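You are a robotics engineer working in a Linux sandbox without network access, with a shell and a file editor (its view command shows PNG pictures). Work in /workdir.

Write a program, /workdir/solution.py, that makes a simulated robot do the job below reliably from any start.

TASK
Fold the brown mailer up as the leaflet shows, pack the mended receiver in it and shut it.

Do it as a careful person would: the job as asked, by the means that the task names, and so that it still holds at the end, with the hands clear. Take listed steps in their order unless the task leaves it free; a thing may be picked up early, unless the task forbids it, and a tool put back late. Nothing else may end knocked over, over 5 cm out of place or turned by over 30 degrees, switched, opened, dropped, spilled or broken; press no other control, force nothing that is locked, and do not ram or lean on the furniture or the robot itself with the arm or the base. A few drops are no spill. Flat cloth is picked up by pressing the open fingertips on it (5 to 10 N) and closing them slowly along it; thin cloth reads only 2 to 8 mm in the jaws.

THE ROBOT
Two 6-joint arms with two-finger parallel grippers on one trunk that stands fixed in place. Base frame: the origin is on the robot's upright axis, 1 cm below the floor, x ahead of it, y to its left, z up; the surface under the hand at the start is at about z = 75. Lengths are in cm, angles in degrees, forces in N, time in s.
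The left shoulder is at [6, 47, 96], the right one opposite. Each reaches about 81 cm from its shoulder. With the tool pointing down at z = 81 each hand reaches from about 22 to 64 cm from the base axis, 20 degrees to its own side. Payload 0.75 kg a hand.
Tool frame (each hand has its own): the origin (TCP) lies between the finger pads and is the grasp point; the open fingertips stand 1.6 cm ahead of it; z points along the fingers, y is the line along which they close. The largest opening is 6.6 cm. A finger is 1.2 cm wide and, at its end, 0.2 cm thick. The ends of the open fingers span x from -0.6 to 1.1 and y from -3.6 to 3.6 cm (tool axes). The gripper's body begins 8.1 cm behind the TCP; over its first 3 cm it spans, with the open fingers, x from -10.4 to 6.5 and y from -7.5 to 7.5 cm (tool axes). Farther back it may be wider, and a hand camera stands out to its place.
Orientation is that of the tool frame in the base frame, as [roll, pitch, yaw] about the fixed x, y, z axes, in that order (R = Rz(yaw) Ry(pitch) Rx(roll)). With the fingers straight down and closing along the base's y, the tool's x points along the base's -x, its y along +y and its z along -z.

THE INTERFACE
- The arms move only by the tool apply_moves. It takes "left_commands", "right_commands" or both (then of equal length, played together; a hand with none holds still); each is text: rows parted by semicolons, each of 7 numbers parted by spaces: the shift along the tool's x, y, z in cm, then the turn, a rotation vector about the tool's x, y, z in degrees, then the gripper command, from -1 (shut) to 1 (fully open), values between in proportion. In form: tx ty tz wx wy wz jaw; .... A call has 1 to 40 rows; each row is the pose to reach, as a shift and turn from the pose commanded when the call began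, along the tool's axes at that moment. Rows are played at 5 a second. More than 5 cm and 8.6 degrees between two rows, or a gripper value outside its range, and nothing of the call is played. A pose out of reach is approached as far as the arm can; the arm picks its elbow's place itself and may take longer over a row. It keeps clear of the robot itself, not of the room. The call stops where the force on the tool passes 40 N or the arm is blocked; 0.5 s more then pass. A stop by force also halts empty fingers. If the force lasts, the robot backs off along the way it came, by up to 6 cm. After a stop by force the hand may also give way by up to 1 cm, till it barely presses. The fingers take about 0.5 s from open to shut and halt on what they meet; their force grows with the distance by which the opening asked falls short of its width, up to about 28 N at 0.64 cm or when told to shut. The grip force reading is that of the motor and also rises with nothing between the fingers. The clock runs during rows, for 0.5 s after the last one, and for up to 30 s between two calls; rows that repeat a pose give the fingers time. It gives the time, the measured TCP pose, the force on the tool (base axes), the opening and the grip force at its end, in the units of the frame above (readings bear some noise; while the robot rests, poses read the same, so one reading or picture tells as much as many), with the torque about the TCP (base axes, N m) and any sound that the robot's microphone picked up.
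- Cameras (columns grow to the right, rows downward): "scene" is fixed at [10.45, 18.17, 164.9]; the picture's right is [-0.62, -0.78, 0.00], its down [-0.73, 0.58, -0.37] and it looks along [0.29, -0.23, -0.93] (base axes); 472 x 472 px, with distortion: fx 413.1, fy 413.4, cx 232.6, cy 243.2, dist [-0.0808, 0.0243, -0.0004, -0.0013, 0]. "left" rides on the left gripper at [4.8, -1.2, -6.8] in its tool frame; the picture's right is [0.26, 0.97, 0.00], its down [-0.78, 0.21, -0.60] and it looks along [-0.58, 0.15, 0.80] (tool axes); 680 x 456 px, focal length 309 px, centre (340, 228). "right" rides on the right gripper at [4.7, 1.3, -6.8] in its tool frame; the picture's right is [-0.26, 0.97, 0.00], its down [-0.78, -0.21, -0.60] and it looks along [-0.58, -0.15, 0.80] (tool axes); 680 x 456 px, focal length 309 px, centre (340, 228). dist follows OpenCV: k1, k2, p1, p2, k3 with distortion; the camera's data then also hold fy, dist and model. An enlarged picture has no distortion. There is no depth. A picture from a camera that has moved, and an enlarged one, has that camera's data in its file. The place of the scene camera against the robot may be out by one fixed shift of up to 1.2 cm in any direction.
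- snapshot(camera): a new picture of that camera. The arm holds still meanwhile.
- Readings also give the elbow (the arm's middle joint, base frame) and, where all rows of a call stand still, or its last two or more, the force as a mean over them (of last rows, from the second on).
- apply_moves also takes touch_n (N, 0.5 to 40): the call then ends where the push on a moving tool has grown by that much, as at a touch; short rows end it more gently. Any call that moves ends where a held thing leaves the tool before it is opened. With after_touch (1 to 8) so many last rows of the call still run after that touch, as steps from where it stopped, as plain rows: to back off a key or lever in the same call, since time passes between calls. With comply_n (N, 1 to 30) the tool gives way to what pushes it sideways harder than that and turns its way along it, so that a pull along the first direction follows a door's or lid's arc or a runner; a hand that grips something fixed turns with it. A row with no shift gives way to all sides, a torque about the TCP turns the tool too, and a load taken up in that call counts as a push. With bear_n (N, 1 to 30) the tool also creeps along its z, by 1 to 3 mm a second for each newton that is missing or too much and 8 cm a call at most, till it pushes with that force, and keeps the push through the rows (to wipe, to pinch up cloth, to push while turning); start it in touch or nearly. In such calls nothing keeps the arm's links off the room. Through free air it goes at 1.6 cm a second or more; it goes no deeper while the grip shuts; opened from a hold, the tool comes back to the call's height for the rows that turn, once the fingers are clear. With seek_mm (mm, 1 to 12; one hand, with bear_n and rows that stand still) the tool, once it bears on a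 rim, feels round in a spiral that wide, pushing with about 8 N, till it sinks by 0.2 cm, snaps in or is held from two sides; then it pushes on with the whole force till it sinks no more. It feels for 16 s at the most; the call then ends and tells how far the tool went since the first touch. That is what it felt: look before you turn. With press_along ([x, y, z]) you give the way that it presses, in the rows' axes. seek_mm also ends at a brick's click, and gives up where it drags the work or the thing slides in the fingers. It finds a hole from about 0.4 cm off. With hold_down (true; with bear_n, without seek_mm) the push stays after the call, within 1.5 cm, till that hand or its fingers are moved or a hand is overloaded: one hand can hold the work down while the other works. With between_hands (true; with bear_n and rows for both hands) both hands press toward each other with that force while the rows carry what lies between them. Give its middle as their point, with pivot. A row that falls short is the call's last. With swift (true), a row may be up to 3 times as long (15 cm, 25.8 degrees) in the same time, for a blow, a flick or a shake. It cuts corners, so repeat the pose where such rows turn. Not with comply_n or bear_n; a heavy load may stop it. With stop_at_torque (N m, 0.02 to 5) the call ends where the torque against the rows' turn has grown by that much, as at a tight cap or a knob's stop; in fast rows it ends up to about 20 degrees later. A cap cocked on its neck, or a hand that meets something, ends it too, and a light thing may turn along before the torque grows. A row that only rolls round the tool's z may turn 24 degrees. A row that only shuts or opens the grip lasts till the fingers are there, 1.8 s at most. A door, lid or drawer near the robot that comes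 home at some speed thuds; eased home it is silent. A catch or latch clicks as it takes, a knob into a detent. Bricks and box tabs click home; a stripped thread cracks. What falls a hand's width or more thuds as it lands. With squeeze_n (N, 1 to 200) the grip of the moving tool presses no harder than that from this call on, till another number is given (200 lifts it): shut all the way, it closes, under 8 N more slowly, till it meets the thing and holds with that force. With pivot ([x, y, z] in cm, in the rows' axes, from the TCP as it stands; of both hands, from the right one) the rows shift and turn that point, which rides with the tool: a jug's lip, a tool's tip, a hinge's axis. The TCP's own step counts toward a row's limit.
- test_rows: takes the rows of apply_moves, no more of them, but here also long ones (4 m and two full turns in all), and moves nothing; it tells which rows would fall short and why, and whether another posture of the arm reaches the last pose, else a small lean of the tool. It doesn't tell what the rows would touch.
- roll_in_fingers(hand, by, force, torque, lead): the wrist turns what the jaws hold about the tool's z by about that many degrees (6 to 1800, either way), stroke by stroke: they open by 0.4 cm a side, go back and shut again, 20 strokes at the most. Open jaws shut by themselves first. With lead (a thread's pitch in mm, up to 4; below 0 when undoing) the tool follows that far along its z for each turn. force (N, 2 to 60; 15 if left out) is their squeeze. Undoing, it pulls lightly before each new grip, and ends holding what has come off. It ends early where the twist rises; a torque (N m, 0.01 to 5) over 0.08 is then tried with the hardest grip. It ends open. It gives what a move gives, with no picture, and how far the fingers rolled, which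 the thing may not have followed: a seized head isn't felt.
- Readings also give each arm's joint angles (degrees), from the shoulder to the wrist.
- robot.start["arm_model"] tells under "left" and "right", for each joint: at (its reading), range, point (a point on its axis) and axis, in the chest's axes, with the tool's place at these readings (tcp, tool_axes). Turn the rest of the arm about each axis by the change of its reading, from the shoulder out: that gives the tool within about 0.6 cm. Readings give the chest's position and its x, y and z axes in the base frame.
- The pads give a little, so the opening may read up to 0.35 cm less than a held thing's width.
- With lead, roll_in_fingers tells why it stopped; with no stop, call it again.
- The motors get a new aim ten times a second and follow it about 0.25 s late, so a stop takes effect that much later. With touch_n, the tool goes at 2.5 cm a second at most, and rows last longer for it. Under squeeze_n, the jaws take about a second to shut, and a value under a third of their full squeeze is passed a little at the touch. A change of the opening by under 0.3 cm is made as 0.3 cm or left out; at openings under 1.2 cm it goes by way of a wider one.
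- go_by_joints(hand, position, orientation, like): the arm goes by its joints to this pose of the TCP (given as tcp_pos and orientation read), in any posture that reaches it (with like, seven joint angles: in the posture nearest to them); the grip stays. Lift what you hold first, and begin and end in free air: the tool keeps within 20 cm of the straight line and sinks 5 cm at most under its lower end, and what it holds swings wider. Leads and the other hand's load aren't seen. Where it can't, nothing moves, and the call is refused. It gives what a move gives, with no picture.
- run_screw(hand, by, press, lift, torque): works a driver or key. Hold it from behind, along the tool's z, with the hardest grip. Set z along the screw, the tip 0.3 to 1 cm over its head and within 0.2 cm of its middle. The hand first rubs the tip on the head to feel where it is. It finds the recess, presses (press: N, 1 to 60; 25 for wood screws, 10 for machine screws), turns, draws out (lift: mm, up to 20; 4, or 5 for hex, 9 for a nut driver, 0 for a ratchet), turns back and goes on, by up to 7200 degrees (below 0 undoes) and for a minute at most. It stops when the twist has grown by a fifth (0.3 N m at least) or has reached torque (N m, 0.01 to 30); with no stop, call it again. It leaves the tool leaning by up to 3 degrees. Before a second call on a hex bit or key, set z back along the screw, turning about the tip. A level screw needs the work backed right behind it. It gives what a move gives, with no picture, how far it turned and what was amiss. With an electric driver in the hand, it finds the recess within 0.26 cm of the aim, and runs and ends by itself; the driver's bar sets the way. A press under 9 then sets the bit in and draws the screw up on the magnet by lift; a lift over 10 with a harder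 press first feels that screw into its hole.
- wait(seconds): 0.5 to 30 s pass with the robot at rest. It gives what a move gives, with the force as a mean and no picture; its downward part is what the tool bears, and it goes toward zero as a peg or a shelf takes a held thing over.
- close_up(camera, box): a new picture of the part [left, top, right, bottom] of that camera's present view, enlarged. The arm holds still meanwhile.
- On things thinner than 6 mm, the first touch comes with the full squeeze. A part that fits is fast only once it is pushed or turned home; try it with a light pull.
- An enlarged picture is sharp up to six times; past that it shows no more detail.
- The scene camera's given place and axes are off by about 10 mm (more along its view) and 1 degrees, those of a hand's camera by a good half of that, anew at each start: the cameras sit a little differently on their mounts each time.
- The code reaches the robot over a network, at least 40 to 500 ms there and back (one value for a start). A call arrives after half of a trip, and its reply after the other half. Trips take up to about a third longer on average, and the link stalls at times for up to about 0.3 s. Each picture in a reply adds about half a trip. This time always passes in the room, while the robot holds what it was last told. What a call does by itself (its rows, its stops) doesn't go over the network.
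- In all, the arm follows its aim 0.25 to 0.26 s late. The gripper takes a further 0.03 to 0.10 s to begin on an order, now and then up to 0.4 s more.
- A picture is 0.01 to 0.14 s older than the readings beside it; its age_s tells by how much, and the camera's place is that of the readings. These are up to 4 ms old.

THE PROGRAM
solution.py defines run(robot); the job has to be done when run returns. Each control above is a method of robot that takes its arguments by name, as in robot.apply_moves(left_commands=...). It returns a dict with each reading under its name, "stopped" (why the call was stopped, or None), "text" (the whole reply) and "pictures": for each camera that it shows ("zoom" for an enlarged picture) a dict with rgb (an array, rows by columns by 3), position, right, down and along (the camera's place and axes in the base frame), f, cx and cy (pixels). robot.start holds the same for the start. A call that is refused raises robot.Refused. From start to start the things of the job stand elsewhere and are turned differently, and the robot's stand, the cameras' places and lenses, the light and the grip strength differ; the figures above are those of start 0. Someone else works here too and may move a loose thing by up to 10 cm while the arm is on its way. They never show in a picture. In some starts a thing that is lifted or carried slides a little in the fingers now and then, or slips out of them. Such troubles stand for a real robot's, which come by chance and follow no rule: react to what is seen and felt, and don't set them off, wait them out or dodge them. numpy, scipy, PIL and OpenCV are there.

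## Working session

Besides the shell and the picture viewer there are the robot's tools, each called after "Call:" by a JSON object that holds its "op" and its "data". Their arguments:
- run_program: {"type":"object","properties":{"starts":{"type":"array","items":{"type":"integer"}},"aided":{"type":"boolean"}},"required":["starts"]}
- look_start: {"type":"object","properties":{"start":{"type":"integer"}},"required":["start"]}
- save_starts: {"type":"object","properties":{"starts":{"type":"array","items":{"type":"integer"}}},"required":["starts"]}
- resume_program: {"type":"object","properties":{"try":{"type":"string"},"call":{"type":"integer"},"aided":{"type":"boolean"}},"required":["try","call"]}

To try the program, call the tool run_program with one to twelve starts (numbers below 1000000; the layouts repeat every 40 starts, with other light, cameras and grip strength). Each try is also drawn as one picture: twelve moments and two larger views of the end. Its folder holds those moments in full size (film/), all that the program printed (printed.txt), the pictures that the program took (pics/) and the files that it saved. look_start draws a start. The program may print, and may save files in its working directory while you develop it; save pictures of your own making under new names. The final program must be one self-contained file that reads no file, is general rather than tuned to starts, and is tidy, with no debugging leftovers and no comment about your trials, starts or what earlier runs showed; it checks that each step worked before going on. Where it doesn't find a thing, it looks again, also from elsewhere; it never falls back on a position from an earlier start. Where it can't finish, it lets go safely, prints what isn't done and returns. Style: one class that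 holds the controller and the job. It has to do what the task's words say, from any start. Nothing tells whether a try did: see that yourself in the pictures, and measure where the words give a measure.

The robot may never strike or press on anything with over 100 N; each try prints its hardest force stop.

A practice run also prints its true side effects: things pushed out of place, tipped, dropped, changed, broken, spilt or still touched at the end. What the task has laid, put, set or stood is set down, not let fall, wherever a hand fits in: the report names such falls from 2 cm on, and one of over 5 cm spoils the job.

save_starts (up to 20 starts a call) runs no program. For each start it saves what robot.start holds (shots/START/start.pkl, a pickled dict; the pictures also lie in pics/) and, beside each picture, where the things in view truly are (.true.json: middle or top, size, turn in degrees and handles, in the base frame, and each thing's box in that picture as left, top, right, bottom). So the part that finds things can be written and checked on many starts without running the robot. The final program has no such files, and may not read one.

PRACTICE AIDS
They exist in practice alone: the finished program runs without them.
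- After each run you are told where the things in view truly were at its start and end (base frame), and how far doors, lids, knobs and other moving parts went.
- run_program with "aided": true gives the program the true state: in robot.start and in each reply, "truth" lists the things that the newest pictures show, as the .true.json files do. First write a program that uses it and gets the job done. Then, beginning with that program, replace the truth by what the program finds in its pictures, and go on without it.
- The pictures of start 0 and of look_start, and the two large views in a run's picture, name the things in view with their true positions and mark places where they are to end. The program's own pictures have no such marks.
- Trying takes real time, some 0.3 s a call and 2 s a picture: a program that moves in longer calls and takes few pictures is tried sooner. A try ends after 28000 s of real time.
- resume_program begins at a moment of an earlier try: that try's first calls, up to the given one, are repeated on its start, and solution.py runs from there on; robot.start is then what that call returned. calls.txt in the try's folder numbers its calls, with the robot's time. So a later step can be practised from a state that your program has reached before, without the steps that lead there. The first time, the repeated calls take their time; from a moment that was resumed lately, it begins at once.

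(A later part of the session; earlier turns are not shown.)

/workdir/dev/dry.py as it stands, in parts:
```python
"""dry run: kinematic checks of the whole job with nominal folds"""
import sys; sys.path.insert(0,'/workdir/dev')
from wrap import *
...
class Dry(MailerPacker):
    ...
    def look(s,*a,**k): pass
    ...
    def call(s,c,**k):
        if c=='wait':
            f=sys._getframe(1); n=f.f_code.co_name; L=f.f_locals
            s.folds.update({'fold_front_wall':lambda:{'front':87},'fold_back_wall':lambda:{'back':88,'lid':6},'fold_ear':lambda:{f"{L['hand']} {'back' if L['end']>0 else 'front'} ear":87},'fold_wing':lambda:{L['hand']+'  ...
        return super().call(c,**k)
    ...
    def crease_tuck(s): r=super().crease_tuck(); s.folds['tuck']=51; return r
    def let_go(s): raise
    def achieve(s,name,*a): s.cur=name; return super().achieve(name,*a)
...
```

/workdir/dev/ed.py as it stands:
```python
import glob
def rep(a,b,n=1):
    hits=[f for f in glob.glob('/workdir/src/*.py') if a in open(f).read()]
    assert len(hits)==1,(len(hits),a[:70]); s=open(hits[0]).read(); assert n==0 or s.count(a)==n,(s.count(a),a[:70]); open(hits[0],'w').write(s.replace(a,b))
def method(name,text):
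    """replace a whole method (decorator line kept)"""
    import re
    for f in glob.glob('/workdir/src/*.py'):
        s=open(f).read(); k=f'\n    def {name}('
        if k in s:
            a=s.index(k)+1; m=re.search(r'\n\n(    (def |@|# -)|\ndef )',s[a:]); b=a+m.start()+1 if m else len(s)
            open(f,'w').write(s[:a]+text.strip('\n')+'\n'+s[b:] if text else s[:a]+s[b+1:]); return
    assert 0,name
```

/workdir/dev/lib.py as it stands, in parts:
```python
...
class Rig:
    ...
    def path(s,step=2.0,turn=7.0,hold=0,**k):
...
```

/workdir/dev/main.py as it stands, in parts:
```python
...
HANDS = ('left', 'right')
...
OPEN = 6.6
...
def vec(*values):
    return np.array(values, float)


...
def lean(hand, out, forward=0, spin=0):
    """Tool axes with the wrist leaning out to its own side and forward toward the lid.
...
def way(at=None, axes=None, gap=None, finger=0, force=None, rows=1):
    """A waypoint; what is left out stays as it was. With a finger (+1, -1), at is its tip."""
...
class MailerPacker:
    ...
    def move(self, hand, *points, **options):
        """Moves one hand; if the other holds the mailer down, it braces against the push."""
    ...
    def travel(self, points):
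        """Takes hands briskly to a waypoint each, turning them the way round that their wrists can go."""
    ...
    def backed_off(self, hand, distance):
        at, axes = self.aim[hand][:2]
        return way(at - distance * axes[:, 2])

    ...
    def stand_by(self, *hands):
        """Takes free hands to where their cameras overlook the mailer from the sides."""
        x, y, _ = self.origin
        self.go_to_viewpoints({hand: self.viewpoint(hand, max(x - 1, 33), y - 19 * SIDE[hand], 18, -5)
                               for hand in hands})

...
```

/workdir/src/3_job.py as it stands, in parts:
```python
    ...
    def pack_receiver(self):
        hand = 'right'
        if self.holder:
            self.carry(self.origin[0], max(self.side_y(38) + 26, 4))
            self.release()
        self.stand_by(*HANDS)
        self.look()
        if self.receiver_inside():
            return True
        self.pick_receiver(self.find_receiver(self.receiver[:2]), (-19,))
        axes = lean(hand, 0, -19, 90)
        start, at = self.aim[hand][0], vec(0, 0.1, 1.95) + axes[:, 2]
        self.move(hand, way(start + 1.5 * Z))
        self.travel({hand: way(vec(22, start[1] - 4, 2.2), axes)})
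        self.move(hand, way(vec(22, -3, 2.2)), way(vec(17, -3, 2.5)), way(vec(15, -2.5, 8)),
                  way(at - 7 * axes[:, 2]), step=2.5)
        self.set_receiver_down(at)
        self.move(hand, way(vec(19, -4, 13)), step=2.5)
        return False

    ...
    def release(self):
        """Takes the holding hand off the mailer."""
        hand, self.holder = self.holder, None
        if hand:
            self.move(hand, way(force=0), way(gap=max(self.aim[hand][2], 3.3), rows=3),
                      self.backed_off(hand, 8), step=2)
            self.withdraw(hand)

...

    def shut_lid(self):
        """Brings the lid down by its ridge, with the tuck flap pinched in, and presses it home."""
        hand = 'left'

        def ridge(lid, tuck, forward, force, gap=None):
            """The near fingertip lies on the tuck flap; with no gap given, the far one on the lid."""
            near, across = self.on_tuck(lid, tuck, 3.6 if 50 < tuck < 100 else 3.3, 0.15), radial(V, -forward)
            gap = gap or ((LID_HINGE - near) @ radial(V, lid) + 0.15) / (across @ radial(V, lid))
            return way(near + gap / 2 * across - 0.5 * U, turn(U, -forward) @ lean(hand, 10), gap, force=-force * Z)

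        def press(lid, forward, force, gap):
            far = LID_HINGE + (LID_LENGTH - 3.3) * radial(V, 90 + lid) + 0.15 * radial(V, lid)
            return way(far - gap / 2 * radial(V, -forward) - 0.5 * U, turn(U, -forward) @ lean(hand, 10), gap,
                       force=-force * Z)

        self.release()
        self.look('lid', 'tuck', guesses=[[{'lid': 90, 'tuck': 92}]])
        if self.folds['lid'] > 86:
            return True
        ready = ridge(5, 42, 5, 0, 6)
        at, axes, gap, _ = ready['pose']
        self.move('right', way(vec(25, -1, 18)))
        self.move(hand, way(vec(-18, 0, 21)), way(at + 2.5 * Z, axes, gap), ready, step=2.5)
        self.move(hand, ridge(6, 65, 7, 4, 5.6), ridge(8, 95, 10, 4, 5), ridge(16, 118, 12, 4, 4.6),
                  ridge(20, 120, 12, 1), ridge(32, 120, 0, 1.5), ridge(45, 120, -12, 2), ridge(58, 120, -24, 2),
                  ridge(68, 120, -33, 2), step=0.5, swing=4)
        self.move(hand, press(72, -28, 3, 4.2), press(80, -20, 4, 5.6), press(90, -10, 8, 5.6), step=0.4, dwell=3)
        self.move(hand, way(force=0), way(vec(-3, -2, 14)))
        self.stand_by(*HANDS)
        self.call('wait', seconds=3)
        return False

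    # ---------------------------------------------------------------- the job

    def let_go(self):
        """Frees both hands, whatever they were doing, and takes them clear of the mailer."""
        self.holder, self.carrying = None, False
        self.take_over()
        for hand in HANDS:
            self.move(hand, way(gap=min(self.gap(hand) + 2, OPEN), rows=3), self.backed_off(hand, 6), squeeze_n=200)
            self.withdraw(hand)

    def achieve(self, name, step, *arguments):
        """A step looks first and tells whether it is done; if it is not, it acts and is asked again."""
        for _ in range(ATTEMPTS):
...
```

```bash
cd /workdir && V=1 ./lg 096/3 5
```

```text
#### runs/096_start3
== 5 folding the left ears n145 clock349 real0
 look 147 at[38.1 3.9 74.5 -92.4] err[-.1 -.1 -.3 -.4] FW=75/? 1s
  150 hold_front r[0 -.2 0]g0.2 FW=90 BW=87
 look 151 at[37.8 4 74.5 -92.4] err[-.2 -.1 -.3 -.4] BW=88/87 lbe=-14/? lfe=-22/-22 LID=7/8 1s
  153 fold_ear l[.1 .1 .1]g0.0 BW=80 lbe=150
  155 fold_ear l[.1 -.1 -0]g0.0 lbe=86
  157 fold_ear l[.3 -.3 .1]g0.0 lfe=148
  159 fold_ear l[0 -.1 .1]g0.0 lfe=85
 look 161 at[37.9 3.9 74.5 -92] err[0 -.1 -.3 0] BW=80/80 lbe=88/86 lfe=84/85 LID=7/8 1s
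== 6 folding the right ears n161 clock405 real67
 look 166 at[38 3.9 74.5 -92] err[0 -.1 -.3 0] FW=90/? 1s
 look 170 at[37.9 3.9 74.5 -92.2] err[-.1 -.1 -.3 -.2] BW=79/80 LID=9/8 rbe=-13/-14 rfe=-22/-22 1s
  172 fold_ear r[.1 .2 0]g0.0 rbe=151
  174 fold_ear r[0 -.1 0]g0.0 rbe=87
  176 fold_ear r[-.2 -.4 0]g0.0 rfe=149
  178 fold_ear r[-.1 -.1 0]g0.0 rfe=86
 look 180 at[37.9 4 74.5 -92.2] err[-.1 -.1 -.3 -.2] BW=80/79 LID=7/8 rbe=88/87 rfe=86/86 1s
== 7 folding the right side wall n180 clock471 real141
 look 180 at[37.9 4 74.5 -92.2] err[-.1 -.1 -.3 -.2] BW=80/79 LID=7/8 rI=7/? rO=-6/0 rT=3/? 1s
  182 erect_back_wall r[.3 .3 .3]g0.0 FW=93 BW=93 LID=11 rw=7
  183 erect_back_wall r[.1 -.1 .1]g0.0 FW=90 BW=90 LID=8 rw=1
  185 raise_side_wall l[0 0 -0]g0.2 BW=87
  186 raise_side_wall r[.4 .5 .2]g0.0 rO=6 rT=5 rI=4
  187 raise_side_wall l[-.4 .2 -0]g0.2 rO=11
  188 raise_side_wall r[-.1 -.3 0]g4.6 rfe=89 rO=80 rT=16
  189 raise_side_wall r[-.3 -.6 -.1]g5.6 rO=89 rT=63 rI=13
  190 latch_side_wall r[-.4 -.1 .3]g2.4 rbe=90 rT=98 rI=54
  191 latch_side_wall r[-.3 -.2 .1]g2.4 rI=61
  192 latch_side_wall r[-.3 -.4 .1]g1.3 rT=74 rI=99
  193 latch_side_wall r[-.4 -.5 .4]g1.3 rI=102
  194 latch_side_wall r[.2 .2 -0]g2.3 rfe=86 rbe=87 rO=51 rT=54 rI=59
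  196 latch_side_wall r[.4 0 -0]g0.4 rbe=83 rO=48 rT=58 rI=64
  197 latch_side_wall r[0 0 -0]g0.4 rT=54 rI=59
 look 199 at[37.9 4.3 74.5 -92.8] err[-.1 .1 -.3 .2] BW=90/87 LID=5/8 rI=54/59 rO=48/? rT=59/? 1s
  201 erect_back_wall r[.2 .5 .4]g0.0 FW=93 BW=91 LID=14 rbe=87 rw=5
  202 erect_back_wall r[0 -.1 .1]g0.0 FW=89 LID=8 rw=1
  204 fold_side_wall r[.3 .2 -.1]g5.4 rfe=89 rO=84
  205 latch_side_wall r[.1 .1 -.1]g2.5 rO=88 rT=74 rI=80
  206 latch_side_wall r[.1 .1 -.2]g2.2 BW=86 rI=87
  207 latch_side_wall r[.1 0 -.2]g0.9 rbe=90 rT=70 rI=110
 !! 208 ['heard: click']
  208 latch_side_wall r[0 -.2 .3]g0.9 rO=90 rT=80 rI=100
  210 latch_side_wall r[.1 .1 .7]g0.2 BW=88
  211 latch_side_wall r[.2 0 .1]g0.2 rT=86 rI=94
 look 214 at[37.9 4.3 74.5 -92] err[-.1 0 -.3 -0] BW=90/89 LID=4/6 rI=112/94 rO=90/90 rT=76/86 1s
== 8 folding the left side wall n214 clock580 real263
 look 219 at[37.9 4.1 74.5 -92.2] err[-.1 -.1 -.3 -.2] FW=90/? 1s
 look 223 at[37.9 4.1 74.5 -92.2] err[-.1 -.1 -.3 -1.2] BW=90/89 lI=8/? lO=-7/1 lT=3/? LID=5/6 1s
  226 raise_side_wall l[-.4 .3 .1]g0.0 lO=6 lT=4 lI=4
  227 raise_side_wall r[.2 .2 .1]g0.2 lO=11 lT=7 lI=6
  228 raise_side_wall l[-2.3 1.9 -.2]g4.4 lw=4 lO=60 lT=17
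  229 raise_side_wall l[.5 -.4 -.1]g5.6 lfe=90 lbe=90 lO=90 lT=61 lI=13
  230 latch_side_wall l[.7 0 .5]g2.5 lT=98 lI=53
  231 latch_side_wall l[.7 .2 .5]g2.3 lI=61
  233 latch_side_wall l[1.1 -.5 1.1]g2.0 lI=64
  234 latch_side_wall l[-.1 0 -0]g2.3 lfe=86 lbe=86 lO=53 lT=59 lI=44
  235 latch_side_wall l[-.1 .1 .5]g0.4 lO=50
  236 latch_side_wall l[-.3 0 0]g0.5 lO=42 lT=70 lI=53
  237 latch_side_wall l[0 -.1 -0]g0.4 LID=2 lO=45 lT=56 lI=42
 look 239 at[37.9 3.8 74.5 -92.2] err[-.1 0 -.3 -.2] BW=96/89 lI=52/42 lO=47/45 lT=52/? LID=-7/2 0s
  241 fold_side_wall l[-.3 .3 -.1]g5.2 lO=78 lT=59
  242 latch_side_wall l[.2 .1 .1]g2.4 lfe=89 lbe=89 lO=88 lT=84 lI=72
  243 latch_side_wall l[.2 -.1 -.1]g2.4 lT=90
  244 latch_side_wall l[.1 -.2 -.2]g0.9 lT=71 lI=110
 !! 245 ['heard: click']
  245 latch_side_wall l[.2 -.3 .3]g0.9 lT=82 lI=99
  248 latch_side_wall l[-.1 -.1 .1]g0.6 lT=95 lI=84
 look 251 at[37.9 3.7 74.5 -90.6] err[.1 -.2 -.3 .4] BW=92/89 lI=106/84 lO=88/90 lT=82/95 LID=-1/2 0s
== 9 packing the receiver n251 clock689 real388
 look 256 at[37.8 3.8 74.5 -91.4] err[0 -.1 -.3 -.4] 1s
 recv 258 None true[57.2, -20.4, 76.1] 
 recv 261 [57.1 -20.6 84] err[-.1 -.2 -1] 
 recv 263 [57 -20.5 84] err[-.2 -.1 -1] 
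 recv 265 [56.9 -20.5 85] err[-.3 -.1 0] 
 look 276 at[37.8 3.8 74.5 -91.2] err[0 -.1 -.3 -.2] 1s
 recv 278 [38.2 3.8 88] err[0 .2 -1] 
== 10 creasing the tuck flap n279 clock756 real427
 look 281 at[37.8 3.8 74.5 -91.2] err[0 -.1 -.3 -.2] FW=90/? 1s
 look 285 at[37.8 3.9 74.5 -90.4] err[0 -.1 -.3 .6] LID=-1/2 tk=-1/? 0s
  289 crease_tuck l[.1 -.2 .1]g0.2 tk=108 lw=-16
  290 crease_tuck l[.1 0 .1]g2.0 lw=-3
 look 292 at[37.6 3.8 74.5 -92.8] err[-.2 -.1 -.3 -1.8] LID=-3/1 tk=57/? 0s
== 11 folding the left wing n292 clock801 real479
 look 292 at[37.7 3.8 74.5 -92] err[-.1 -.1 -.3 -1] lw=-3/? LID=-3/1 0s
  294 fold_wing l[-.4 .5 .1]g0.0 LID=-1 tk=56 lw=145
 look 298 at[37.7 3.7 74.5 -91] err[0 -.1 -.3 -0] lw=84/? LID=-3/1 0s
== 12 folding the right wing n298 clock830 real522
  299 release r[0 0 -0]g3.2 lw=84
 look 303 at[37.6 3.7 74.5 -91.4] err[-.1 -.1 -.3 -.4] FW=90/? 1s
  305 hold_front l[0 .1 0]g3.3 lw=88
  306 hold_front l[.1 .1 0]g0.2 LID=2
 look 307 at[37.6 3.7 74.5 -92.4] err[-.2 -.1 -.3 -1.4] LID=-3/2 rw=0/? 0s
  309 fold_wing r[.3 .5 .3]g0.0 rw=145
  311 fold_wing r[-.1 -.1 .1]g0.0 rw=84
 look 313 at[37.6 3.7 74.5 -91.6] err[-.1 -.1 -.3 -.6] LID=-3/1 rw=84/? 0s
== 13 shutting the lid n313 clock880 real582
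  314 release l[0 -.1 0]g3.3 lw=84
 look 318 at[37.6 3.7 74.5 -91.6] err[-.1 -.1 -.3 -.6] LID=-3/? tk=57/56 1s
  321 shut_lid l[.2 -.4 -.1]g3.7 BW=91 LID=69 tk=120 lw=88 rw=88
  322 shut_lid l[0 1.1 1]g5.5 FW=85 LID=85 tk=93
  323 shut_lid l[.2 .1 .2]g5.6 FW=89
 look 327 at[37.6 3.7 74.5 -91.8] err[-.1 -.1 -.3 -.8] LID=84/85 tk=87/? 1s
  330 shut_lid l[-.1 -.2 -.2]g3.7 LID=90 tk=90
 look 336 at[36.1 3.7 74.5 -90.8] err[-.1 -.1 -.3 -.8] LID=91/91 tk=97/? 1s
END n336 clock947 real634 FW=89 BW=91 LID=91 tk=88 lfe=89 lbe=90 lw=89 lO=90 lT=95 lI=84 rfe=89 rbe=89 rw=89 rO=90 rT=86 rI=94
```

View /workdir/runs/096_start3/film.png

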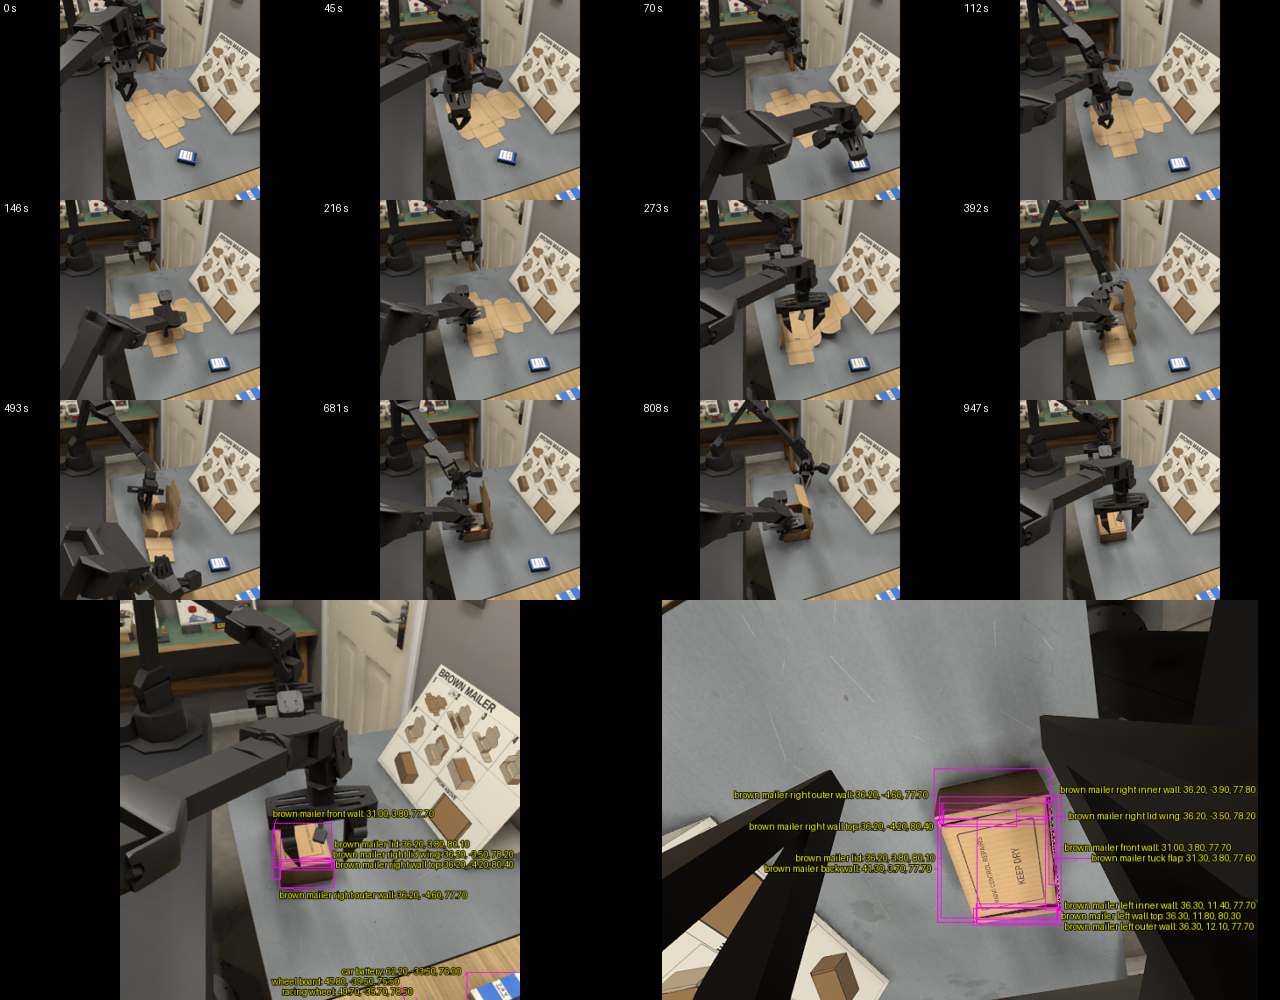

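```bash
cd /workdir && cat > /tmp/e.py <<'E'
import sys; sys.path.insert(0,'/workdir/dev')
from ed import *
rep('''    def shut_lid(self):
        """Brings the lid down by its ridge, with the tuck flap pinched in, and presses it home."""
''','''    def lower_lid(self):
        """Brings the lid down by its ridge, with the tuck flap pinched in behind the front wall."""
''')
rep("""        self.release()
        self.look('lid', 'tuck', guesses=[[{'lid': 90, 'tuck': 92}]])
        if self.folds['lid'] > 86:
            return True
""","")
rep("""        self.move(hand, way(force=0), way(vec(-3, -2, 14)))
        self.stand_by(*HANDS)
        self.call('wait', seconds=3)
        return False
""","""        self.move(hand, way(force=0), way(vec(-3, -2, 14)))

    def press_lid(self):
        hand, axes = 'left', lean('left', 0, 0, -90)
        self.travel({hand: way(vec(0, -3.9, 11), axes, OPEN)})
        self.move(hand, way(vec(0, -3.9, 5.6)), way(force=-14 * Z), step=0.6, dwell=3)
        self.move(hand, way(force=0), self.backed_off(hand, 7))

    def shut_lid(self):
        self.release()
        for action, up_to in ((self.lower_lid, 70), (self.press_lid, 180), (None, 0)):
            self.stand_by(*HANDS)
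            self.look('lid', 'tuck', guesses=[[{'lid': 88, 'tuck': 92}]])
            if action and self.folds['lid'] < up_to:
                action()
        return self.folds['lid'] > 87.5 and self.folds['tuck'] > 75
""")
method('shut_lid','''
    def shut_lid(self):
        def lid_angle():
            self.stand_by(*HANDS)
            self.look('lid', 'tuck', guesses=[[{'lid': 88, 'tuck': 92}]])
            return self.folds['lid']

        self.release()
        if lid_angle() < 70:
            self.lower_lid()
            return False
        self.press_lid()
        return lid_angle() > 87.5 and self.folds['tuck'] > 75
''')
E
python3 /tmp/e.py; ./build dev ""; python3 dev/dry.py "60,-24,(32,10,-80),(45,-10,30),0"; python3 dev/dry.py "58,-20,(32,10,-80),(45,-10,130),0"
```

```text
Not done: shutting the lid
laid [  35.14    8.   -125.  ] parked [ 57. -19. -95.] {}
Not done: shutting the lid
laid [  34.06   12.   -130.  ] parked [ 56. -15.  85.] {}
front wall fold_front_wall:1140 l trunk -0.2
receiver pack_receiver:1054 r trunk -0.8
```

```bash
cd /workdir && sed -i "s/^    def let_go(s): raise/    def lower_lid(s): super().lower_lid(); s.folds.update(lid=90,tuck=92)\n    def let_go(s): raise/" dev/dry.py; python3 dev/dry.py "60,-24,(32,10,-80),(45,-10,30),0"
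```

```text
The receiver is packed and the mailer is shut.
laid [  35.14    8.   -125.  ] parked [ 57. -19. -95.] {}
```

Call:
{"op": "run_program", "data": {"starts": [1,2,5,8,12,16], "aided": true}}

```text
start 1: the program ran to its end; ended at 744 s after 251 calls; force stops 0; side effects: none; picture: runs/097_start1/film.png
truly, at the start (base frame, cm): brown mailer middle [32.6, 17.2, 73.9], turned -103.0 degrees; mended receiver middle [38.2, -9.8, 75.0], turned -24.0 degrees; brown mailer inside top [33.0, 17.1, 74.1], turned -103.0 degrees; brown mailer right inner wall middle [29.0, 0.7, 73.9], turned to -0.0 degrees (shut 90.0, open 0.0); brown mailer right wall top middle [29.6, 3.5, 73.9], turned to -0.0 degrees (shut 90.0, open 0.0); brown mailer right back ear middle [37.9, 5.5, 73.9], turned to 0.0 degrees (shut 90.0, open 0.0); brown mailer right outer wall middle [30.2, 6.4, 73.9], turned to -0.0 degrees (shut 90.0, open 0.0); brown mailer left wall top middle [35.6, 30.8, 73.9], turned to -0.0 degrees (shut 90.0, open 0.0); brown mailer left inner wall middle [36.3, 33.6, 73.9], turned to -0.0 degrees (shut 90.0, open 0.0); brown mailer left outer wall middle [35.0, 27.9, 73.9], turned to -0.0 degrees (shut 90.0, open 0.0); brown mailer left back ear middle [42.3, 25.5, 73.9], turned to 0.0 degrees (shut 90.0, open 0.0); brown mailer right lid wing middle [45.8, 4.9, 73.9], turned to 0.0 degrees (shut 90.0, open 0.0); brown mailer left front ear middle [27.3, 28.8, 73.9], turned to -0.0 degrees (shut 90.0, open 0.0); brown mailer right front ear middle [22.9, 8.8, 73.9], turned to -0.0 degrees (shut 90.0, open 0.0); brown mailer left lid wing middle [49.7, 22.7, 73.9], turned to 0.0 degrees (shut 90.0, open 0.0); brown mailer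 back wall middle [40.2, 15.5, 73.9], turned to -0.0 degrees (shut 90.0, open 0.0)
truly, at the end (base frame, cm): brown mailer middle [37.3, 9.8, 73.9], turned -91.0 degrees; mended receiver middle [56.6, -16.5, 75.0], turned -96.0 degrees; brown mailer inside top [37.7, 9.8, 74.1], turned -91.0 degrees; brown mailer right lid wing middle [43.7, 0.5, 84.2], turned to 0.0 degrees (shut 90.0, open 0.0); brown mailer left lid wing middle [43.9, 18.8, 84.2], turned to 2.9 degrees (shut 90.0, open 0.0); brown mailer right inner wall middle [37.0, -7.1, 74.0], turned to 0.4 degrees (shut 90.0, open 0.0); brown mailer left inner wall middle [37.6, 26.7, 74.0], turned to -0.0 degrees (shut 90.0, open 0.0); brown mailer right wall top middle [37.1, -4.2, 74.0], turned to -0.4 degrees (shut 90.0, open 0.0); brown mailer right front ear middle [30.7, 0.1, 76.5], turned to -36.2 degrees (shut 90.0, open 0.0); brown mailer left wall top middle [37.6, 23.8, 74.0], turned to 0.4 degrees (shut 90.0, open 0.0); brown mailer left front ear middle [34.6, 18.0, 76.4], turned to 85.9 degrees (shut 90.0, open 0.0); brown mailer left back ear middle [40.9, 17.8, 76.8], turned to 86.1 degrees (shut 90.0, open 0.0); brown mailer right back ear middle [40.6, 1.7, 76.8], turned to 88.9 degrees (shut 90.0, open 0.0); brown mailer tuck flap middle [44.3, 9.6, 91.4], turned to 0.0 degrees (shut 90.0, open 0.0); brown mailer right outer wall middle [37.1, -1.2, 74.0], turned to 0.6 degrees (shut 90.0, open 0.0); brown mailer left outer wall middle [37.5, 20.8, 73.9], turned to 0.1 degrees (shut 90.0, open 0.0)
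truly, parts that move: brown mailer right inner wall turns from 90 (shut) to 0 (open) degrees: -0 at the start, -0 to 1.4 on the way, 0.4 at the end; brown mailer right wall top turns from 90 (shut) to 0 (open) degrees: -0 at the start, -0.5 to 1.5 on the way, -0.4 at the end; brown mailer right back ear turns from 90 (shut) to 0 (open) degrees: 0 at the start, -27.8 to 154.6 on the way, 88.9 at the end; brown mailer right outer wall turns from 90 (shut) to 0 (open) degrees: -0 at the start, -0.1 to 1.4 on the way, 0.6 at the end; brown mailer left wall top turns from 90 (shut) to 0 (open) degrees: -0 at the start, -0 to 0.6 on the way, 0.4 at the end; brown mailer left inner wall turns from 90 (shut) to 0 (open) degrees: -0 at the start, -0 to -0 on the way, -0 at the end; brown mailer left outer wall turns from 90 (shut) to 0 (open) degrees: -0 at the start, -0.1 to 1.2 on the way, 0.1 at the end; brown mailer left back ear turns from 90 (shut) to 0 (open) degrees: 0 at the start, -27.8 to 150.1 on the way, 86.1 at the end
Not done: folding the right ears, folding the right side wall, folding the left side wall, packing the receiver, creasing the tuck flap, folding the left wing, folding the right wing, shutting the lid

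start 2: the program ran to its end; ended at 714 s after 259 calls; force stops 0; side effects: none; picture: runs/097_start2/film.png
truly, at the start (base frame, cm): brown mailer middle [37.4, 8.4, 74.5], turned -57.0 degrees; mended receiver middle [48.1, -15.7, 75.5], turned 80.0 degrees; brown mailer inside top [37.7, 8.6, 74.6], turned -57.0 degrees; brown mailer right front ear middle [36.5, -4.3, 74.5], turned to -0.0 degrees (shut 90.0, open 0.0); brown mailer right wall top middle [45.0, -3.3, 74.5], turned to -0.0 degrees (shut 90.0, open 0.0); brown mailer right outer wall middle [43.3, -0.8, 74.5], turned to -0.0 degrees (shut 90.0, open 0.0); brown mailer right inner wall middle [46.5, -5.7, 74.5], turned to -0.0 degrees (shut 90.0, open 0.0); brown mailer front wall middle [30.8, 4.2, 74.5], turned to 0.0 degrees (shut 90.0, open 0.0); brown mailer left back ear middle [38.2, 21.2, 74.5], turned to 0.0 degrees (shut 90.0, open 0.0); brown mailer left wall top middle [29.8, 20.2, 74.5], turned to -0.0 degrees (shut 90.0, open 0.0); brown mailer left outer wall middle [31.4, 17.7, 74.5], turned to -0.0 degrees (shut 90.0, open 0.0); brown mailer left inner wall middle [28.2, 22.6, 74.5], turned to -0.0 degrees (shut 90.0, open 0.0); brown mailer left lid wing middle [45.4, 24.5, 74.5], turned to 0.0 degrees (shut 90.0, open 0.0); brown mailer back wall middle [43.9, 12.7, 74.5], turned to -0.0 degrees (shut 90.0, open 0.0); brown mailer left front ear middle [25.4, 12.8, 74.5], turned to -0.0 degrees (shut 90.0, open 0.0); brown mailer right back ear middle [49.3, 4.0, 74.5], turned to 0.0 degrees (shut 90.0, open 0.0)
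truly, at the end (base frame, cm): brown mailer middle [37.8, 4.8, 74.5], turned -90.0 degrees; mended receiver middle [57.2, -28.7, 75.5], turned 85.0 degrees; brown mailer inside top [38.2, 4.7, 74.6], turned -90.0 degrees; brown mailer right lid wing middle [44.3, -4.4, 84.7], turned to 0.0 degrees (shut 90.0, open 0.0); brown mailer left lid wing middle [44.3, 13.8, 84.7], turned to 2.5 degrees (shut 90.0, open 0.0); brown mailer right inner wall middle [37.7, -12.1, 74.6], turned to 0.4 degrees (shut 90.0, open 0.0); brown mailer left inner wall middle [37.9, 21.6, 74.5], turned to -0.0 degrees (shut 90.0, open 0.0); brown mailer right front ear middle [31.3, -5.0, 77.0], turned to -36.4 degrees (shut 90.0, open 0.0); brown mailer right wall top middle [37.7, -9.2, 74.5], turned to -0.4 degrees (shut 90.0, open 0.0); brown mailer left front ear middle [34.9, 12.9, 77.0], turned to 85.3 degrees (shut 90.0, open 0.0); brown mailer left wall top middle [37.8, 18.7, 74.5], turned to 0.4 degrees (shut 90.0, open 0.0); brown mailer right back ear middle [41.2, -3.3, 77.4], turned to 88.0 degrees (shut 90.0, open 0.0); brown mailer left back ear middle [41.3, 12.9, 77.4], turned to 84.4 degrees (shut 90.0, open 0.0); brown mailer tuck flap middle [44.9, 4.7, 91.9], turned to -0.0 degrees (shut 90.0, open 0.0); brown mailer right outer wall middle [37.7, -6.2, 74.5], turned to 0.6 degrees (shut 90.0, open 0.0); brown mailer left outer wall middle [37.8, 15.8, 74.5], turned to 0.0 degrees (shut 90.0, open 0.0)
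truly, parts that move: brown mailer right front ear turns from 90 (shut) to 0 (open) degrees: -0 at the start, -66 to -0 on the way, -36.4 at the end; brown mailer right wall top turns from 90 (shut) to 0 (open) degrees: -0 at the start, -0.5 to 1.7 on the way, -0.4 at the end; brown mailer right outer wall turns from 90 (shut) to 0 (open) degrees: -0 at the start, -0 to 1.5 on the way, 0.6 at the end; brown mailer right inner wall turns from 90 (shut) to 0 (open) degrees: -0 at the start, -0 to 1.8 on the way, 0.4 at the end; brown mailer front wall turns from 90 (shut) to 0 (open) degrees: 0 at the start, 0 to 157 on the way, 90.5 at the end; brown mailer left back ear turns from 90 (shut) to 0 (open) degrees: 0 at the start, -27.8 to 148 on the way, 84.4 at the end; brown mailer left wall top turns from 90 (shut) to 0 (open) degrees: -0 at the start, -0 to 0.4 on the way, 0.4 at the end; brown mailer left outer wall turns from 90 (shut) to 0 (open) degrees: -0 at the start, -0.1 to 0.2 on the way, 0 at the end
Not done: folding the right ears, folding the right side wall, folding the left side wall, packing the receiver, creasing the tuck flap, folding the left wing, folding the right wing, shutting the lid

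start 5: the program ran to its end; ended at 669 s after 256 calls; force stops 1, the hardest at 40 N; side effects: none; picture: runs/097_start5/film.png
truly, at the start (base frame, cm): brown mailer middle [28.0, 12.3, 73.2], turned -106.0 degrees; mended receiver middle [29.2, -19.1, 74.2], turned -109.0 degrees; brown mailer inside top [28.4, 12.2, 73.3], turned -106.0 degrees; brown mailer left back ear middle [38.2, 20.1, 73.2], turned to 0.0 degrees (shut 90.0, open 0.0); brown mailer left lid wing middle [45.4, 16.9, 73.2], turned to 0.0 degrees (shut 90.0, open 0.0); brown mailer left inner wall middle [32.6, 28.6, 73.2], turned to -0.0 degrees (shut 90.0, open 0.0); brown mailer left wall top middle [31.8, 25.8, 73.2], turned to -0.0 degrees (shut 90.0, open 0.0); leaflet middle [67.2, 21.8, 86.3], turned -86.0 degrees; brown mailer left outer wall middle [31.0, 22.9, 73.2], turned to -0.0 degrees (shut 90.0, open 0.0); racing wheel middle [32.7, -29.3, 76.6], turned 6.0 degrees; brown mailer right back ear middle [32.6, 0.4, 73.2], turned to 0.0 degrees (shut 90.0, open 0.0); brown mailer right inner wall middle [23.4, -3.9, 73.2], turned to -0.0 degrees (shut 90.0, open 0.0); brown mailer right lid wing middle [40.4, -0.7, 73.2], turned to 0.0 degrees (shut 90.0, open 0.0); racing wheel middle [41.0, -28.4, 76.6], turned 6.0 degrees; brown mailer right wall top middle [24.2, -1.1, 73.2], turned to -0.0 degrees (shut 90.0, open 0.0); brown mailer right outer wall middle [25.0, 1.7, 73.2], turned to -0.0 degrees (shut 90.0, open 0.0)
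truly, at the end (base frame, cm): brown mailer middle [36.2, 12.5, 73.2], turned -89.0 degrees; mended receiver middle [55.9, -12.1, 74.2], turned -94.0 degrees; brown mailer inside top [36.6, 12.5, 73.3], turned -89.0 degrees; brown mailer left lid wing middle [43.1, 21.7, 83.3], turned to 2.6 degrees (shut 90.0, open 0.0); brown mailer right lid wing middle [43.5, 3.5, 83.3], turned to 0.2 degrees (shut 90.0, open 0.0); brown mailer left inner wall middle [35.9, 29.3, 73.2], turned to -0.0 degrees (shut 90.0, open 0.0); brown mailer left back ear middle [39.7, 20.7, 76.2], turned to 85.2 degrees (shut 90.0, open 0.0); brown mailer left wall top middle [35.9, 26.4, 73.2], turned to 0.4 degrees (shut 90.0, open 0.0); brown mailer tuck flap middle [44.4, 12.6, 90.4], turned to 0.0 degrees (shut 90.0, open 0.0); brown mailer right inner wall middle [36.5, -4.4, 73.2], turned to 0.3 degrees (shut 90.0, open 0.0); brown mailer right back ear middle [39.9, 4.5, 76.2], turned to 88.9 degrees (shut 90.0, open 0.0); brown mailer left front ear middle [33.1, 20.6, 75.7], turned to 83.9 degrees (shut 90.0, open 0.0); brown mailer right front ear middle [29.6, 2.8, 75.7], turned to -44.5 degrees (shut 90.0, open 0.0); brown mailer right wall top middle [36.4, -1.5, 73.2], turned to -0.4 degrees (shut 90.0, open 0.0); brown mailer left outer wall middle [36.0, 23.4, 73.2], turned to 0.1 degrees (shut 90.0, open 0.0); brown mailer right outer wall middle [36.4, 1.5, 73.2], turned to 0.3 degrees (shut 90.0, open 0.0)
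truly, parts that move: brown mailer left back ear turns from 90 (shut) to 0 (open) degrees: 0 at the start, -27.8 to 149.4 on the way, 85.2 at the end; brown mailer left lid wing turns from 90 (shut) to 0 (open) degrees: 0 at the start, 0 to 15 on the way, 2.6 at the end; brown mailer left inner wall turns from 90 (shut) to 0 (open) degrees: -0 at the start, -0 to -0 on the way, -0 at the end; brown mailer left wall top turns from 90 (shut) to 0 (open) degrees: -0 at the start, -0 to 0.5 on the way, 0.4 at the end; brown mailer left outer wall turns from 90 (shut) to 0 (open) degrees: -0 at the start, -0 to 0.4 on the way, 0.1 at the end; brown mailer right back ear turns from 90 (shut) to 0 (open) degrees: 0 at the start, -27.8 to 155.5 on the way, 88.9 at the end; brown mailer right inner wall turns from 90 (shut) to 0 (open) degrees: -0 at the start, -0 to 1.2 on the way, 0.3 at the end; brown mailer right lid wing turns from 90 (shut) to 0 (open) degrees: 0 at the start, 0 to 0.2 on the way, 0.2 at the end
laying the mailer out: stopped in row 4 (left hand): the force on the tool passed its limit at 40 N (the readings are from after the stop); the commanded pose is now the measured one
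folding the left ears: a pose was out of reach
Not done: folding the right ears, folding the right side wall, folding the left side wall, packing the receiver, creasing the tuck flap, folding the left wing, folding the right wing, shutting the lid

start 8: the program ran to its end; ended at 702 s after 238 calls; force stops 0; side effects: none; picture: runs/097_start8/film.png
truly, at the start (base frame, cm): brown mailer middle [38.7, 21.7, 73.4], turned -102.0 degrees; mended receiver middle [48.6, -2.5, 74.5], turned -32.0 degrees; brown mailer inside top [39.1, 21.6, 73.6], turned -102.0 degrees; car chassis middle [52.5, -54.9, 80.3], turned -86.0 degrees; finned controller middle [42.2, -71.6, 74.4], turned -86.0 degrees; brown mailer left inner wall middle [42.2, 38.2, 73.4], turned to -0.0 degrees (shut 90.0, open 0.0); car motor middle [49.6, -72.1, 74.6], turned -86.0 degrees; brown mailer left wall top middle [41.6, 35.4, 73.4], turned to -0.0 degrees (shut 90.0, open 0.0); brown mailer left outer wall middle [41.0, 32.5, 73.4], turned to -0.0 degrees (shut 90.0, open 0.0); brown mailer left front ear middle [33.4, 33.3, 73.4], turned to -0.0 degrees (shut 90.0, open 0.0); small receiver middle [42.6, -77.8, 74.2], turned -86.0 degrees; brown mailer left back ear middle [48.3, 30.1, 73.4], turned to 0.0 degrees (shut 90.0, open 0.0); front bumper middle [56.4, -73.7, 74.1], turned -86.0 degrees; racing wheel middle [39.7, -36.5, 76.9], turned -176.0 degrees; steering servo middle [42.9, -83.6, 75.0], turned -86.0 degrees; racing wheel middle [48.1, -36.0, 76.9], turned -176.0 degrees
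truly, at the end (base frame, cm): brown mailer middle [37.3, 11.7, 73.4], turned -89.0 degrees; mended receiver middle [56.7, -13.9, 74.5], turned -95.0 degrees; brown mailer inside top [37.7, 11.7, 73.6], turned -89.0 degrees; brown mailer left lid wing middle [43.7, 20.9, 83.7], turned to 2.5 degrees (shut 90.0, open 0.0); brown mailer right lid wing middle [44.0, 2.7, 83.7], turned to 0.0 degrees (shut 90.0, open 0.0); brown mailer left inner wall middle [37.1, 28.6, 73.5], turned to -0.0 degrees (shut 90.0, open 0.0); brown mailer right inner wall middle [37.5, -5.2, 73.5], turned to 0.3 degrees (shut 90.0, open 0.0); brown mailer right front ear middle [31.0, 1.8, 75.9], turned to -35.7 degrees (shut 90.0, open 0.0); brown mailer left wall top middle [37.1, 25.7, 73.5], turned to 0.3 degrees (shut 90.0, open 0.0); brown mailer right wall top middle [37.5, -2.3, 73.4], turned to -0.3 degrees (shut 90.0, open 0.0); brown mailer left front ear middle [34.3, 19.8, 75.9], turned to 85.7 degrees (shut 90.0, open 0.0); brown mailer left back ear middle [40.7, 20.0, 76.3], turned to 84.2 degrees (shut 90.0, open 0.0); brown mailer right back ear middle [40.9, 3.8, 76.3], turned to 90.6 degrees (shut 90.0, open 0.0); brown mailer tuck flap middle [44.3, 11.8, 90.9], turned to 0.0 degrees (shut 90.0, open 0.0); brown mailer right outer wall middle [37.4, 0.7, 73.4], turned to 0.2 degrees (shut 90.0, open 0.0); brown mailer left outer wall middle [37.2, 22.7, 73.4], turned to 0.2 degrees (shut 90.0, open 0.0)
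truly, parts that move: brown mailer left inner wall turns from 90 (shut) to 0 (open) degrees: -0 at the start, -0 to -0 on the way, -0 at the end; brown mailer left wall top turns from 90 (shut) to 0 (open) degrees: -0 at the start, -0 to 0.4 on the way, 0.3 at the end; brown mailer left outer wall turns from 90 (shut) to 0 (open) degrees: -0 at the start, -0 to 0.3 on the way, 0.2 at the end; brown mailer left front ear turns from 90 (shut) to 0 (open) degrees: -0 at the start, -64.5 to 149.1 on the way, 85.7 at the end; brown mailer left back ear turns from 90 (shut) to 0 (open) degrees: 0 at the start, -27.8 to 146.5 on the way, 84.2 at the end; brown mailer front wall turns from 90 (shut) to 0 (open) degrees: 0 at the start, 0 to 156.5 on the way, 89.9 at the end; brown mailer back wall turns from 90 (shut) to 0 (open) degrees: -0 at the start, -0.1 to 148.1 on the way, 78.7 at the end; brown mailer right front ear turns from 90 (shut) to 0 (open) degrees: -0 at the start, -64.5 to -0 on the way, -35.7 at the end
folding the right ears: a pose was out of reach
folding the right ears: a pose was out of reach
Not done: folding the right ears, folding the right side wall, folding the left side wall, packing the receiver, creasing the tuck flap, folding the left wing, folding the right wing, shutting the lid

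start 12: the program ran to its end; ended at 773 s after 275 calls; force stops 0; side effects: none; picture: runs/097_start12/film.png
truly, at the start (base frame, cm): brown mailer middle [31.8, 9.4, 74.8], turned -74.0 degrees; mended receiver middle [48.7, -4.2, 75.9], turned -76.0 degrees; brown mailer inside top [32.1, 9.5, 75.0], turned -74.0 degrees; brown mailer right inner wall middle [36.3, -6.9, 74.8], turned to -0.0 degrees (shut 90.0, open 0.0); brown mailer right wall top middle [35.5, -4.1, 74.8], turned to -0.0 degrees (shut 90.0, open 0.0); brown mailer right outer wall middle [34.7, -1.2, 74.8], turned to -0.0 degrees (shut 90.0, open 0.0); brown mailer right front ear middle [27.1, -2.5, 74.8], turned to -0.0 degrees (shut 90.0, open 0.0); brown mailer left back ear middle [36.4, 21.3, 74.8], turned to 0.0 degrees (shut 90.0, open 0.0); brown mailer left lid wing middle [44.3, 22.3, 74.8], turned to 0.0 degrees (shut 90.0, open 0.0); brown mailer right back ear middle [41.9, 1.6, 74.8], turned to 0.0 degrees (shut 90.0, open 0.0); brown mailer left wall top middle [28.0, 22.8, 74.8], turned to -0.0 degrees (shut 90.0, open 0.0); brown mailer left outer wall middle [28.8, 20.0, 74.8], turned to -0.0 degrees (shut 90.0, open 0.0); brown mailer left inner wall middle [27.2, 25.6, 74.8], turned to -0.0 degrees (shut 90.0, open 0.0); brown mailer back wall middle [39.3, 11.5, 74.8], turned to -0.0 degrees (shut 90.0, open 0.0); racing wheel middle [33.0, -30.6, 78.3], turned 5.0 degrees; brown mailer lid middle [46.6, 13.5, 74.8], turned to -0.0 degrees (shut 90.0, open 0.0)
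truly, at the end (base frame, cm): brown mailer middle [36.7, 11.1, 74.8], turned -90.0 degrees; mended receiver middle [56.9, -13.9, 75.9], turned -95.0 degrees; brown mailer inside top [37.1, 11.1, 75.0], turned -90.0 degrees; brown mailer left lid wing middle [43.1, 20.3, 85.1], turned to 2.9 degrees (shut 90.0, open 0.0); brown mailer right lid wing middle [43.3, 2.1, 85.1], turned to 0.0 degrees (shut 90.0, open 0.0); brown mailer right inner wall middle [36.8, -5.7, 74.9], turned to 0.4 degrees (shut 90.0, open 0.0); brown mailer left inner wall middle [36.5, 28.0, 74.9], turned to -0.0 degrees (shut 90.0, open 0.0); brown mailer right front ear middle [30.2, 1.4, 77.4], turned to -38.5 degrees (shut 90.0, open 0.0); brown mailer right wall top middle [36.8, -2.8, 74.9], turned to -0.4 degrees (shut 90.0, open 0.0); brown mailer left wall top middle [36.6, 25.1, 74.9], turned to 0.4 degrees (shut 90.0, open 0.0); brown mailer left back ear middle [40.1, 19.4, 77.7], turned to 85.1 degrees (shut 90.0, open 0.0); brown mailer left front ear middle [33.7, 19.3, 77.3], turned to 85.2 degrees (shut 90.0, open 0.0); brown mailer right back ear middle [40.2, 3.1, 77.7], turned to 88.7 degrees (shut 90.0, open 0.0); brown mailer tuck flap middle [43.8, 11.2, 92.3], turned to -0.0 degrees (shut 90.0, open 0.0); brown mailer right outer wall middle [36.8, 0.1, 74.9], turned to 0.7 degrees (shut 90.0, open 0.0); brown mailer left outer wall middle [36.6, 22.1, 74.8], turned to 0.2 degrees (shut 90.0, open 0.0)
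truly, parts that move: brown mailer right inner wall turns from 90 (shut) to 0 (open) degrees: -0 at the start, -0 to 1.5 on the way, 0.4 at the end; brown mailer right wall top turns from 90 (shut) to 0 (open) degrees: -0 at the start, -0.5 to 1.8 on the way, -0.4 at the end; brown mailer right outer wall turns from 90 (shut) to 0 (open) degrees: -0 at the start, -0 to 1.6 on the way, 0.7 at the end; brown mailer right front ear turns from 90 (shut) to 0 (open) degrees: -0 at the start, -68.5 to -0 on the way, -38.5 at the end; brown mailer left back ear turns from 90 (shut) to 0 (open) degrees: 0 at the start, -27.8 to 149.1 on the way, 85.1 at the end; brown mailer left lid wing turns from 90 (shut) to 0 (open) degrees: 0 at the start, 0 to 15 on the way, 2.9 at the end; brown mailer right back ear turns from 90 (shut) to 0 (open) degrees: 0 at the start, -27.8 to 155.2 on the way, 88.7 at the end; brown mailer left wall top turns from 90 (shut) to 0 (open) degrees: -0 at the start, -0 to 0.6 on the way, 0.4 at the end
Not done: folding the right ears, folding the right side wall, folding the left side wall, packing the receiver, creasing the tuck flap, folding the left wing, folding the right wing, shutting the lid

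start 16: the program ran to its end; ended at 812 s after 298 calls; force stops 0; side effects: none; picture: runs/097_start16/film.png
truly, at the start (base frame, cm): brown mailer middle [30.9, -7.1, 75.1], turned -116.0 degrees; mended receiver middle [35.5, -32.7, 76.2], turned 63.0 degrees; brown mailer inside top [31.2, -7.3, 75.3], turned -116.0 degrees; brown mailer left outer wall middle [35.7, 2.7, 75.1], turned to -0.0 degrees (shut 90.0, open 0.0); brown mailer left wall top middle [37.0, 5.4, 75.1], turned to -0.0 degrees (shut 90.0, open 0.0); brown mailer left back ear middle [42.2, -1.3, 75.1], turned to 0.0 degrees (shut 90.0, open 0.0); brown mailer left inner wall middle [38.3, 8.0, 75.1], turned to -0.0 degrees (shut 90.0, open 0.0); brown mailer left front ear middle [28.5, 5.4, 75.1], turned to -0.0 degrees (shut 90.0, open 0.0); brown mailer back wall middle [37.9, -10.6, 75.1], turned to -0.0 degrees (shut 90.0, open 0.0); brown mailer front wall middle [23.9, -3.7, 75.1], turned to 0.0 degrees (shut 90.0, open 0.0); brown mailer left lid wing middle [48.8, -5.8, 75.1], turned to 0.0 degrees (shut 90.0, open 0.0); brown mailer lid middle [44.7, -13.9, 75.1], turned to -0.0 degrees (shut 90.0, open 0.0); brown mailer right outer wall middle [26.0, -17.0, 75.1], turned to -0.0 degrees (shut 90.0, open 0.0); brown mailer right back ear middle [33.2, -19.7, 75.1], turned to 0.0 degrees (shut 90.0, open 0.0); racing wheel middle [39.9, -48.2, 78.6], turned -3.0 degrees; racing wheel middle [31.5, -47.8, 78.6], turned -3.0 degrees
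truly, at the end (base frame, cm): brown mailer middle [38.4, 3.8, 75.1], turned -87.0 degrees; mended receiver middle [57.3, -33.6, 76.2], turned 85.0 degrees; brown mailer inside top [38.8, 3.8, 75.3], turned -87.0 degrees; brown mailer left lid wing middle [42.9, 13.1, 85.5], turned to 1.9 degrees (shut 90.0, open 0.0); brown mailer right lid wing middle [43.7, -5.1, 85.5], turned to 1.2 degrees (shut 90.0, open 0.0); brown mailer right wall top middle [39.0, -7.8, 79.6], turned to 54.6 degrees (shut 90.0, open 0.0); brown mailer right inner wall middle [38.9, -5.2, 80.4], turned to 62.5 degrees (shut 90.0, open 0.0); brown mailer left wall top middle [38.1, 11.8, 80.4], turned to 91.7 degrees (shut 90.0, open 0.0); brown mailer right outer wall middle [38.9, -6.2, 77.2], turned to 51.4 degrees (shut 90.0, open 0.0); brown mailer tuck flap middle [42.8, 4.0, 92.7], turned to 0.0 degrees (shut 90.0, open 0.0); brown mailer right front ear middle [35.9, -4.5, 77.7], turned to 86.0 degrees (shut 90.0, open 0.0); brown mailer left outer wall middle [38.1, 12.1, 77.8], turned to 89.5 degrees (shut 90.0, open 0.0); brown mailer left inner wall middle [38.1, 11.4, 77.8], turned to 87.5 degrees (shut 90.0, open 0.0); brown mailer left front ear middle [35.1, 11.6, 77.7], turned to 89.4 degrees (shut 90.0, open 0.0); brown mailer left back ear middle [41.0, 11.9, 77.7], turned to 89.4 degrees (shut 90.0, open 0.0); brown mailer lid middle [43.3, 4.0, 85.4], turned to 5.4 degrees (shut 90.0, open 0.0)
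truly, parts that move: brown mailer left outer wall turns from 90 (shut) to 0 (open) degrees: -0 at the start, -0.1 to 90.4 on the way, 89.5 at the end; brown mailer left wall top turns from 90 (shut) to 0 (open) degrees: -0 at the start, -0 to 98 on the way, 91.7 at the end; brown mailer left back ear turns from 90 (shut) to 0 (open) degrees: 0 at the start, -30.2 to 150.4 on the way, 89.4 at the end; brown mailer left inner wall turns from 90 (shut) to 0 (open) degrees: -0 at the start, -0 to 99.6 on the way, 87.5 at the end; brown mailer left front ear turns from 90 (shut) to 0 (open) degrees: -0 at the start, -39 to 151.3 on the way, 89.4 at the end; brown mailer back wall turns from 90 (shut) to 0 (open) degrees: -0 at the start, -0 to 141.8 on the way, 88.8 at the end; brown mailer front wall turns from 90 (shut) to 0 (open) degrees: 0 at the start, 0 to 149.5 on the way, 89.6 at the end; brown mailer left lid wing turns from 90 (shut) to 0 (open) degrees: 0 at the start, 0 to 14.5 on the way, 1.9 at the end
Not done: folding the left side wall, packing the receiver, creasing the tuck flap, folding the left wing, folding the right wing, shutting the lid
```

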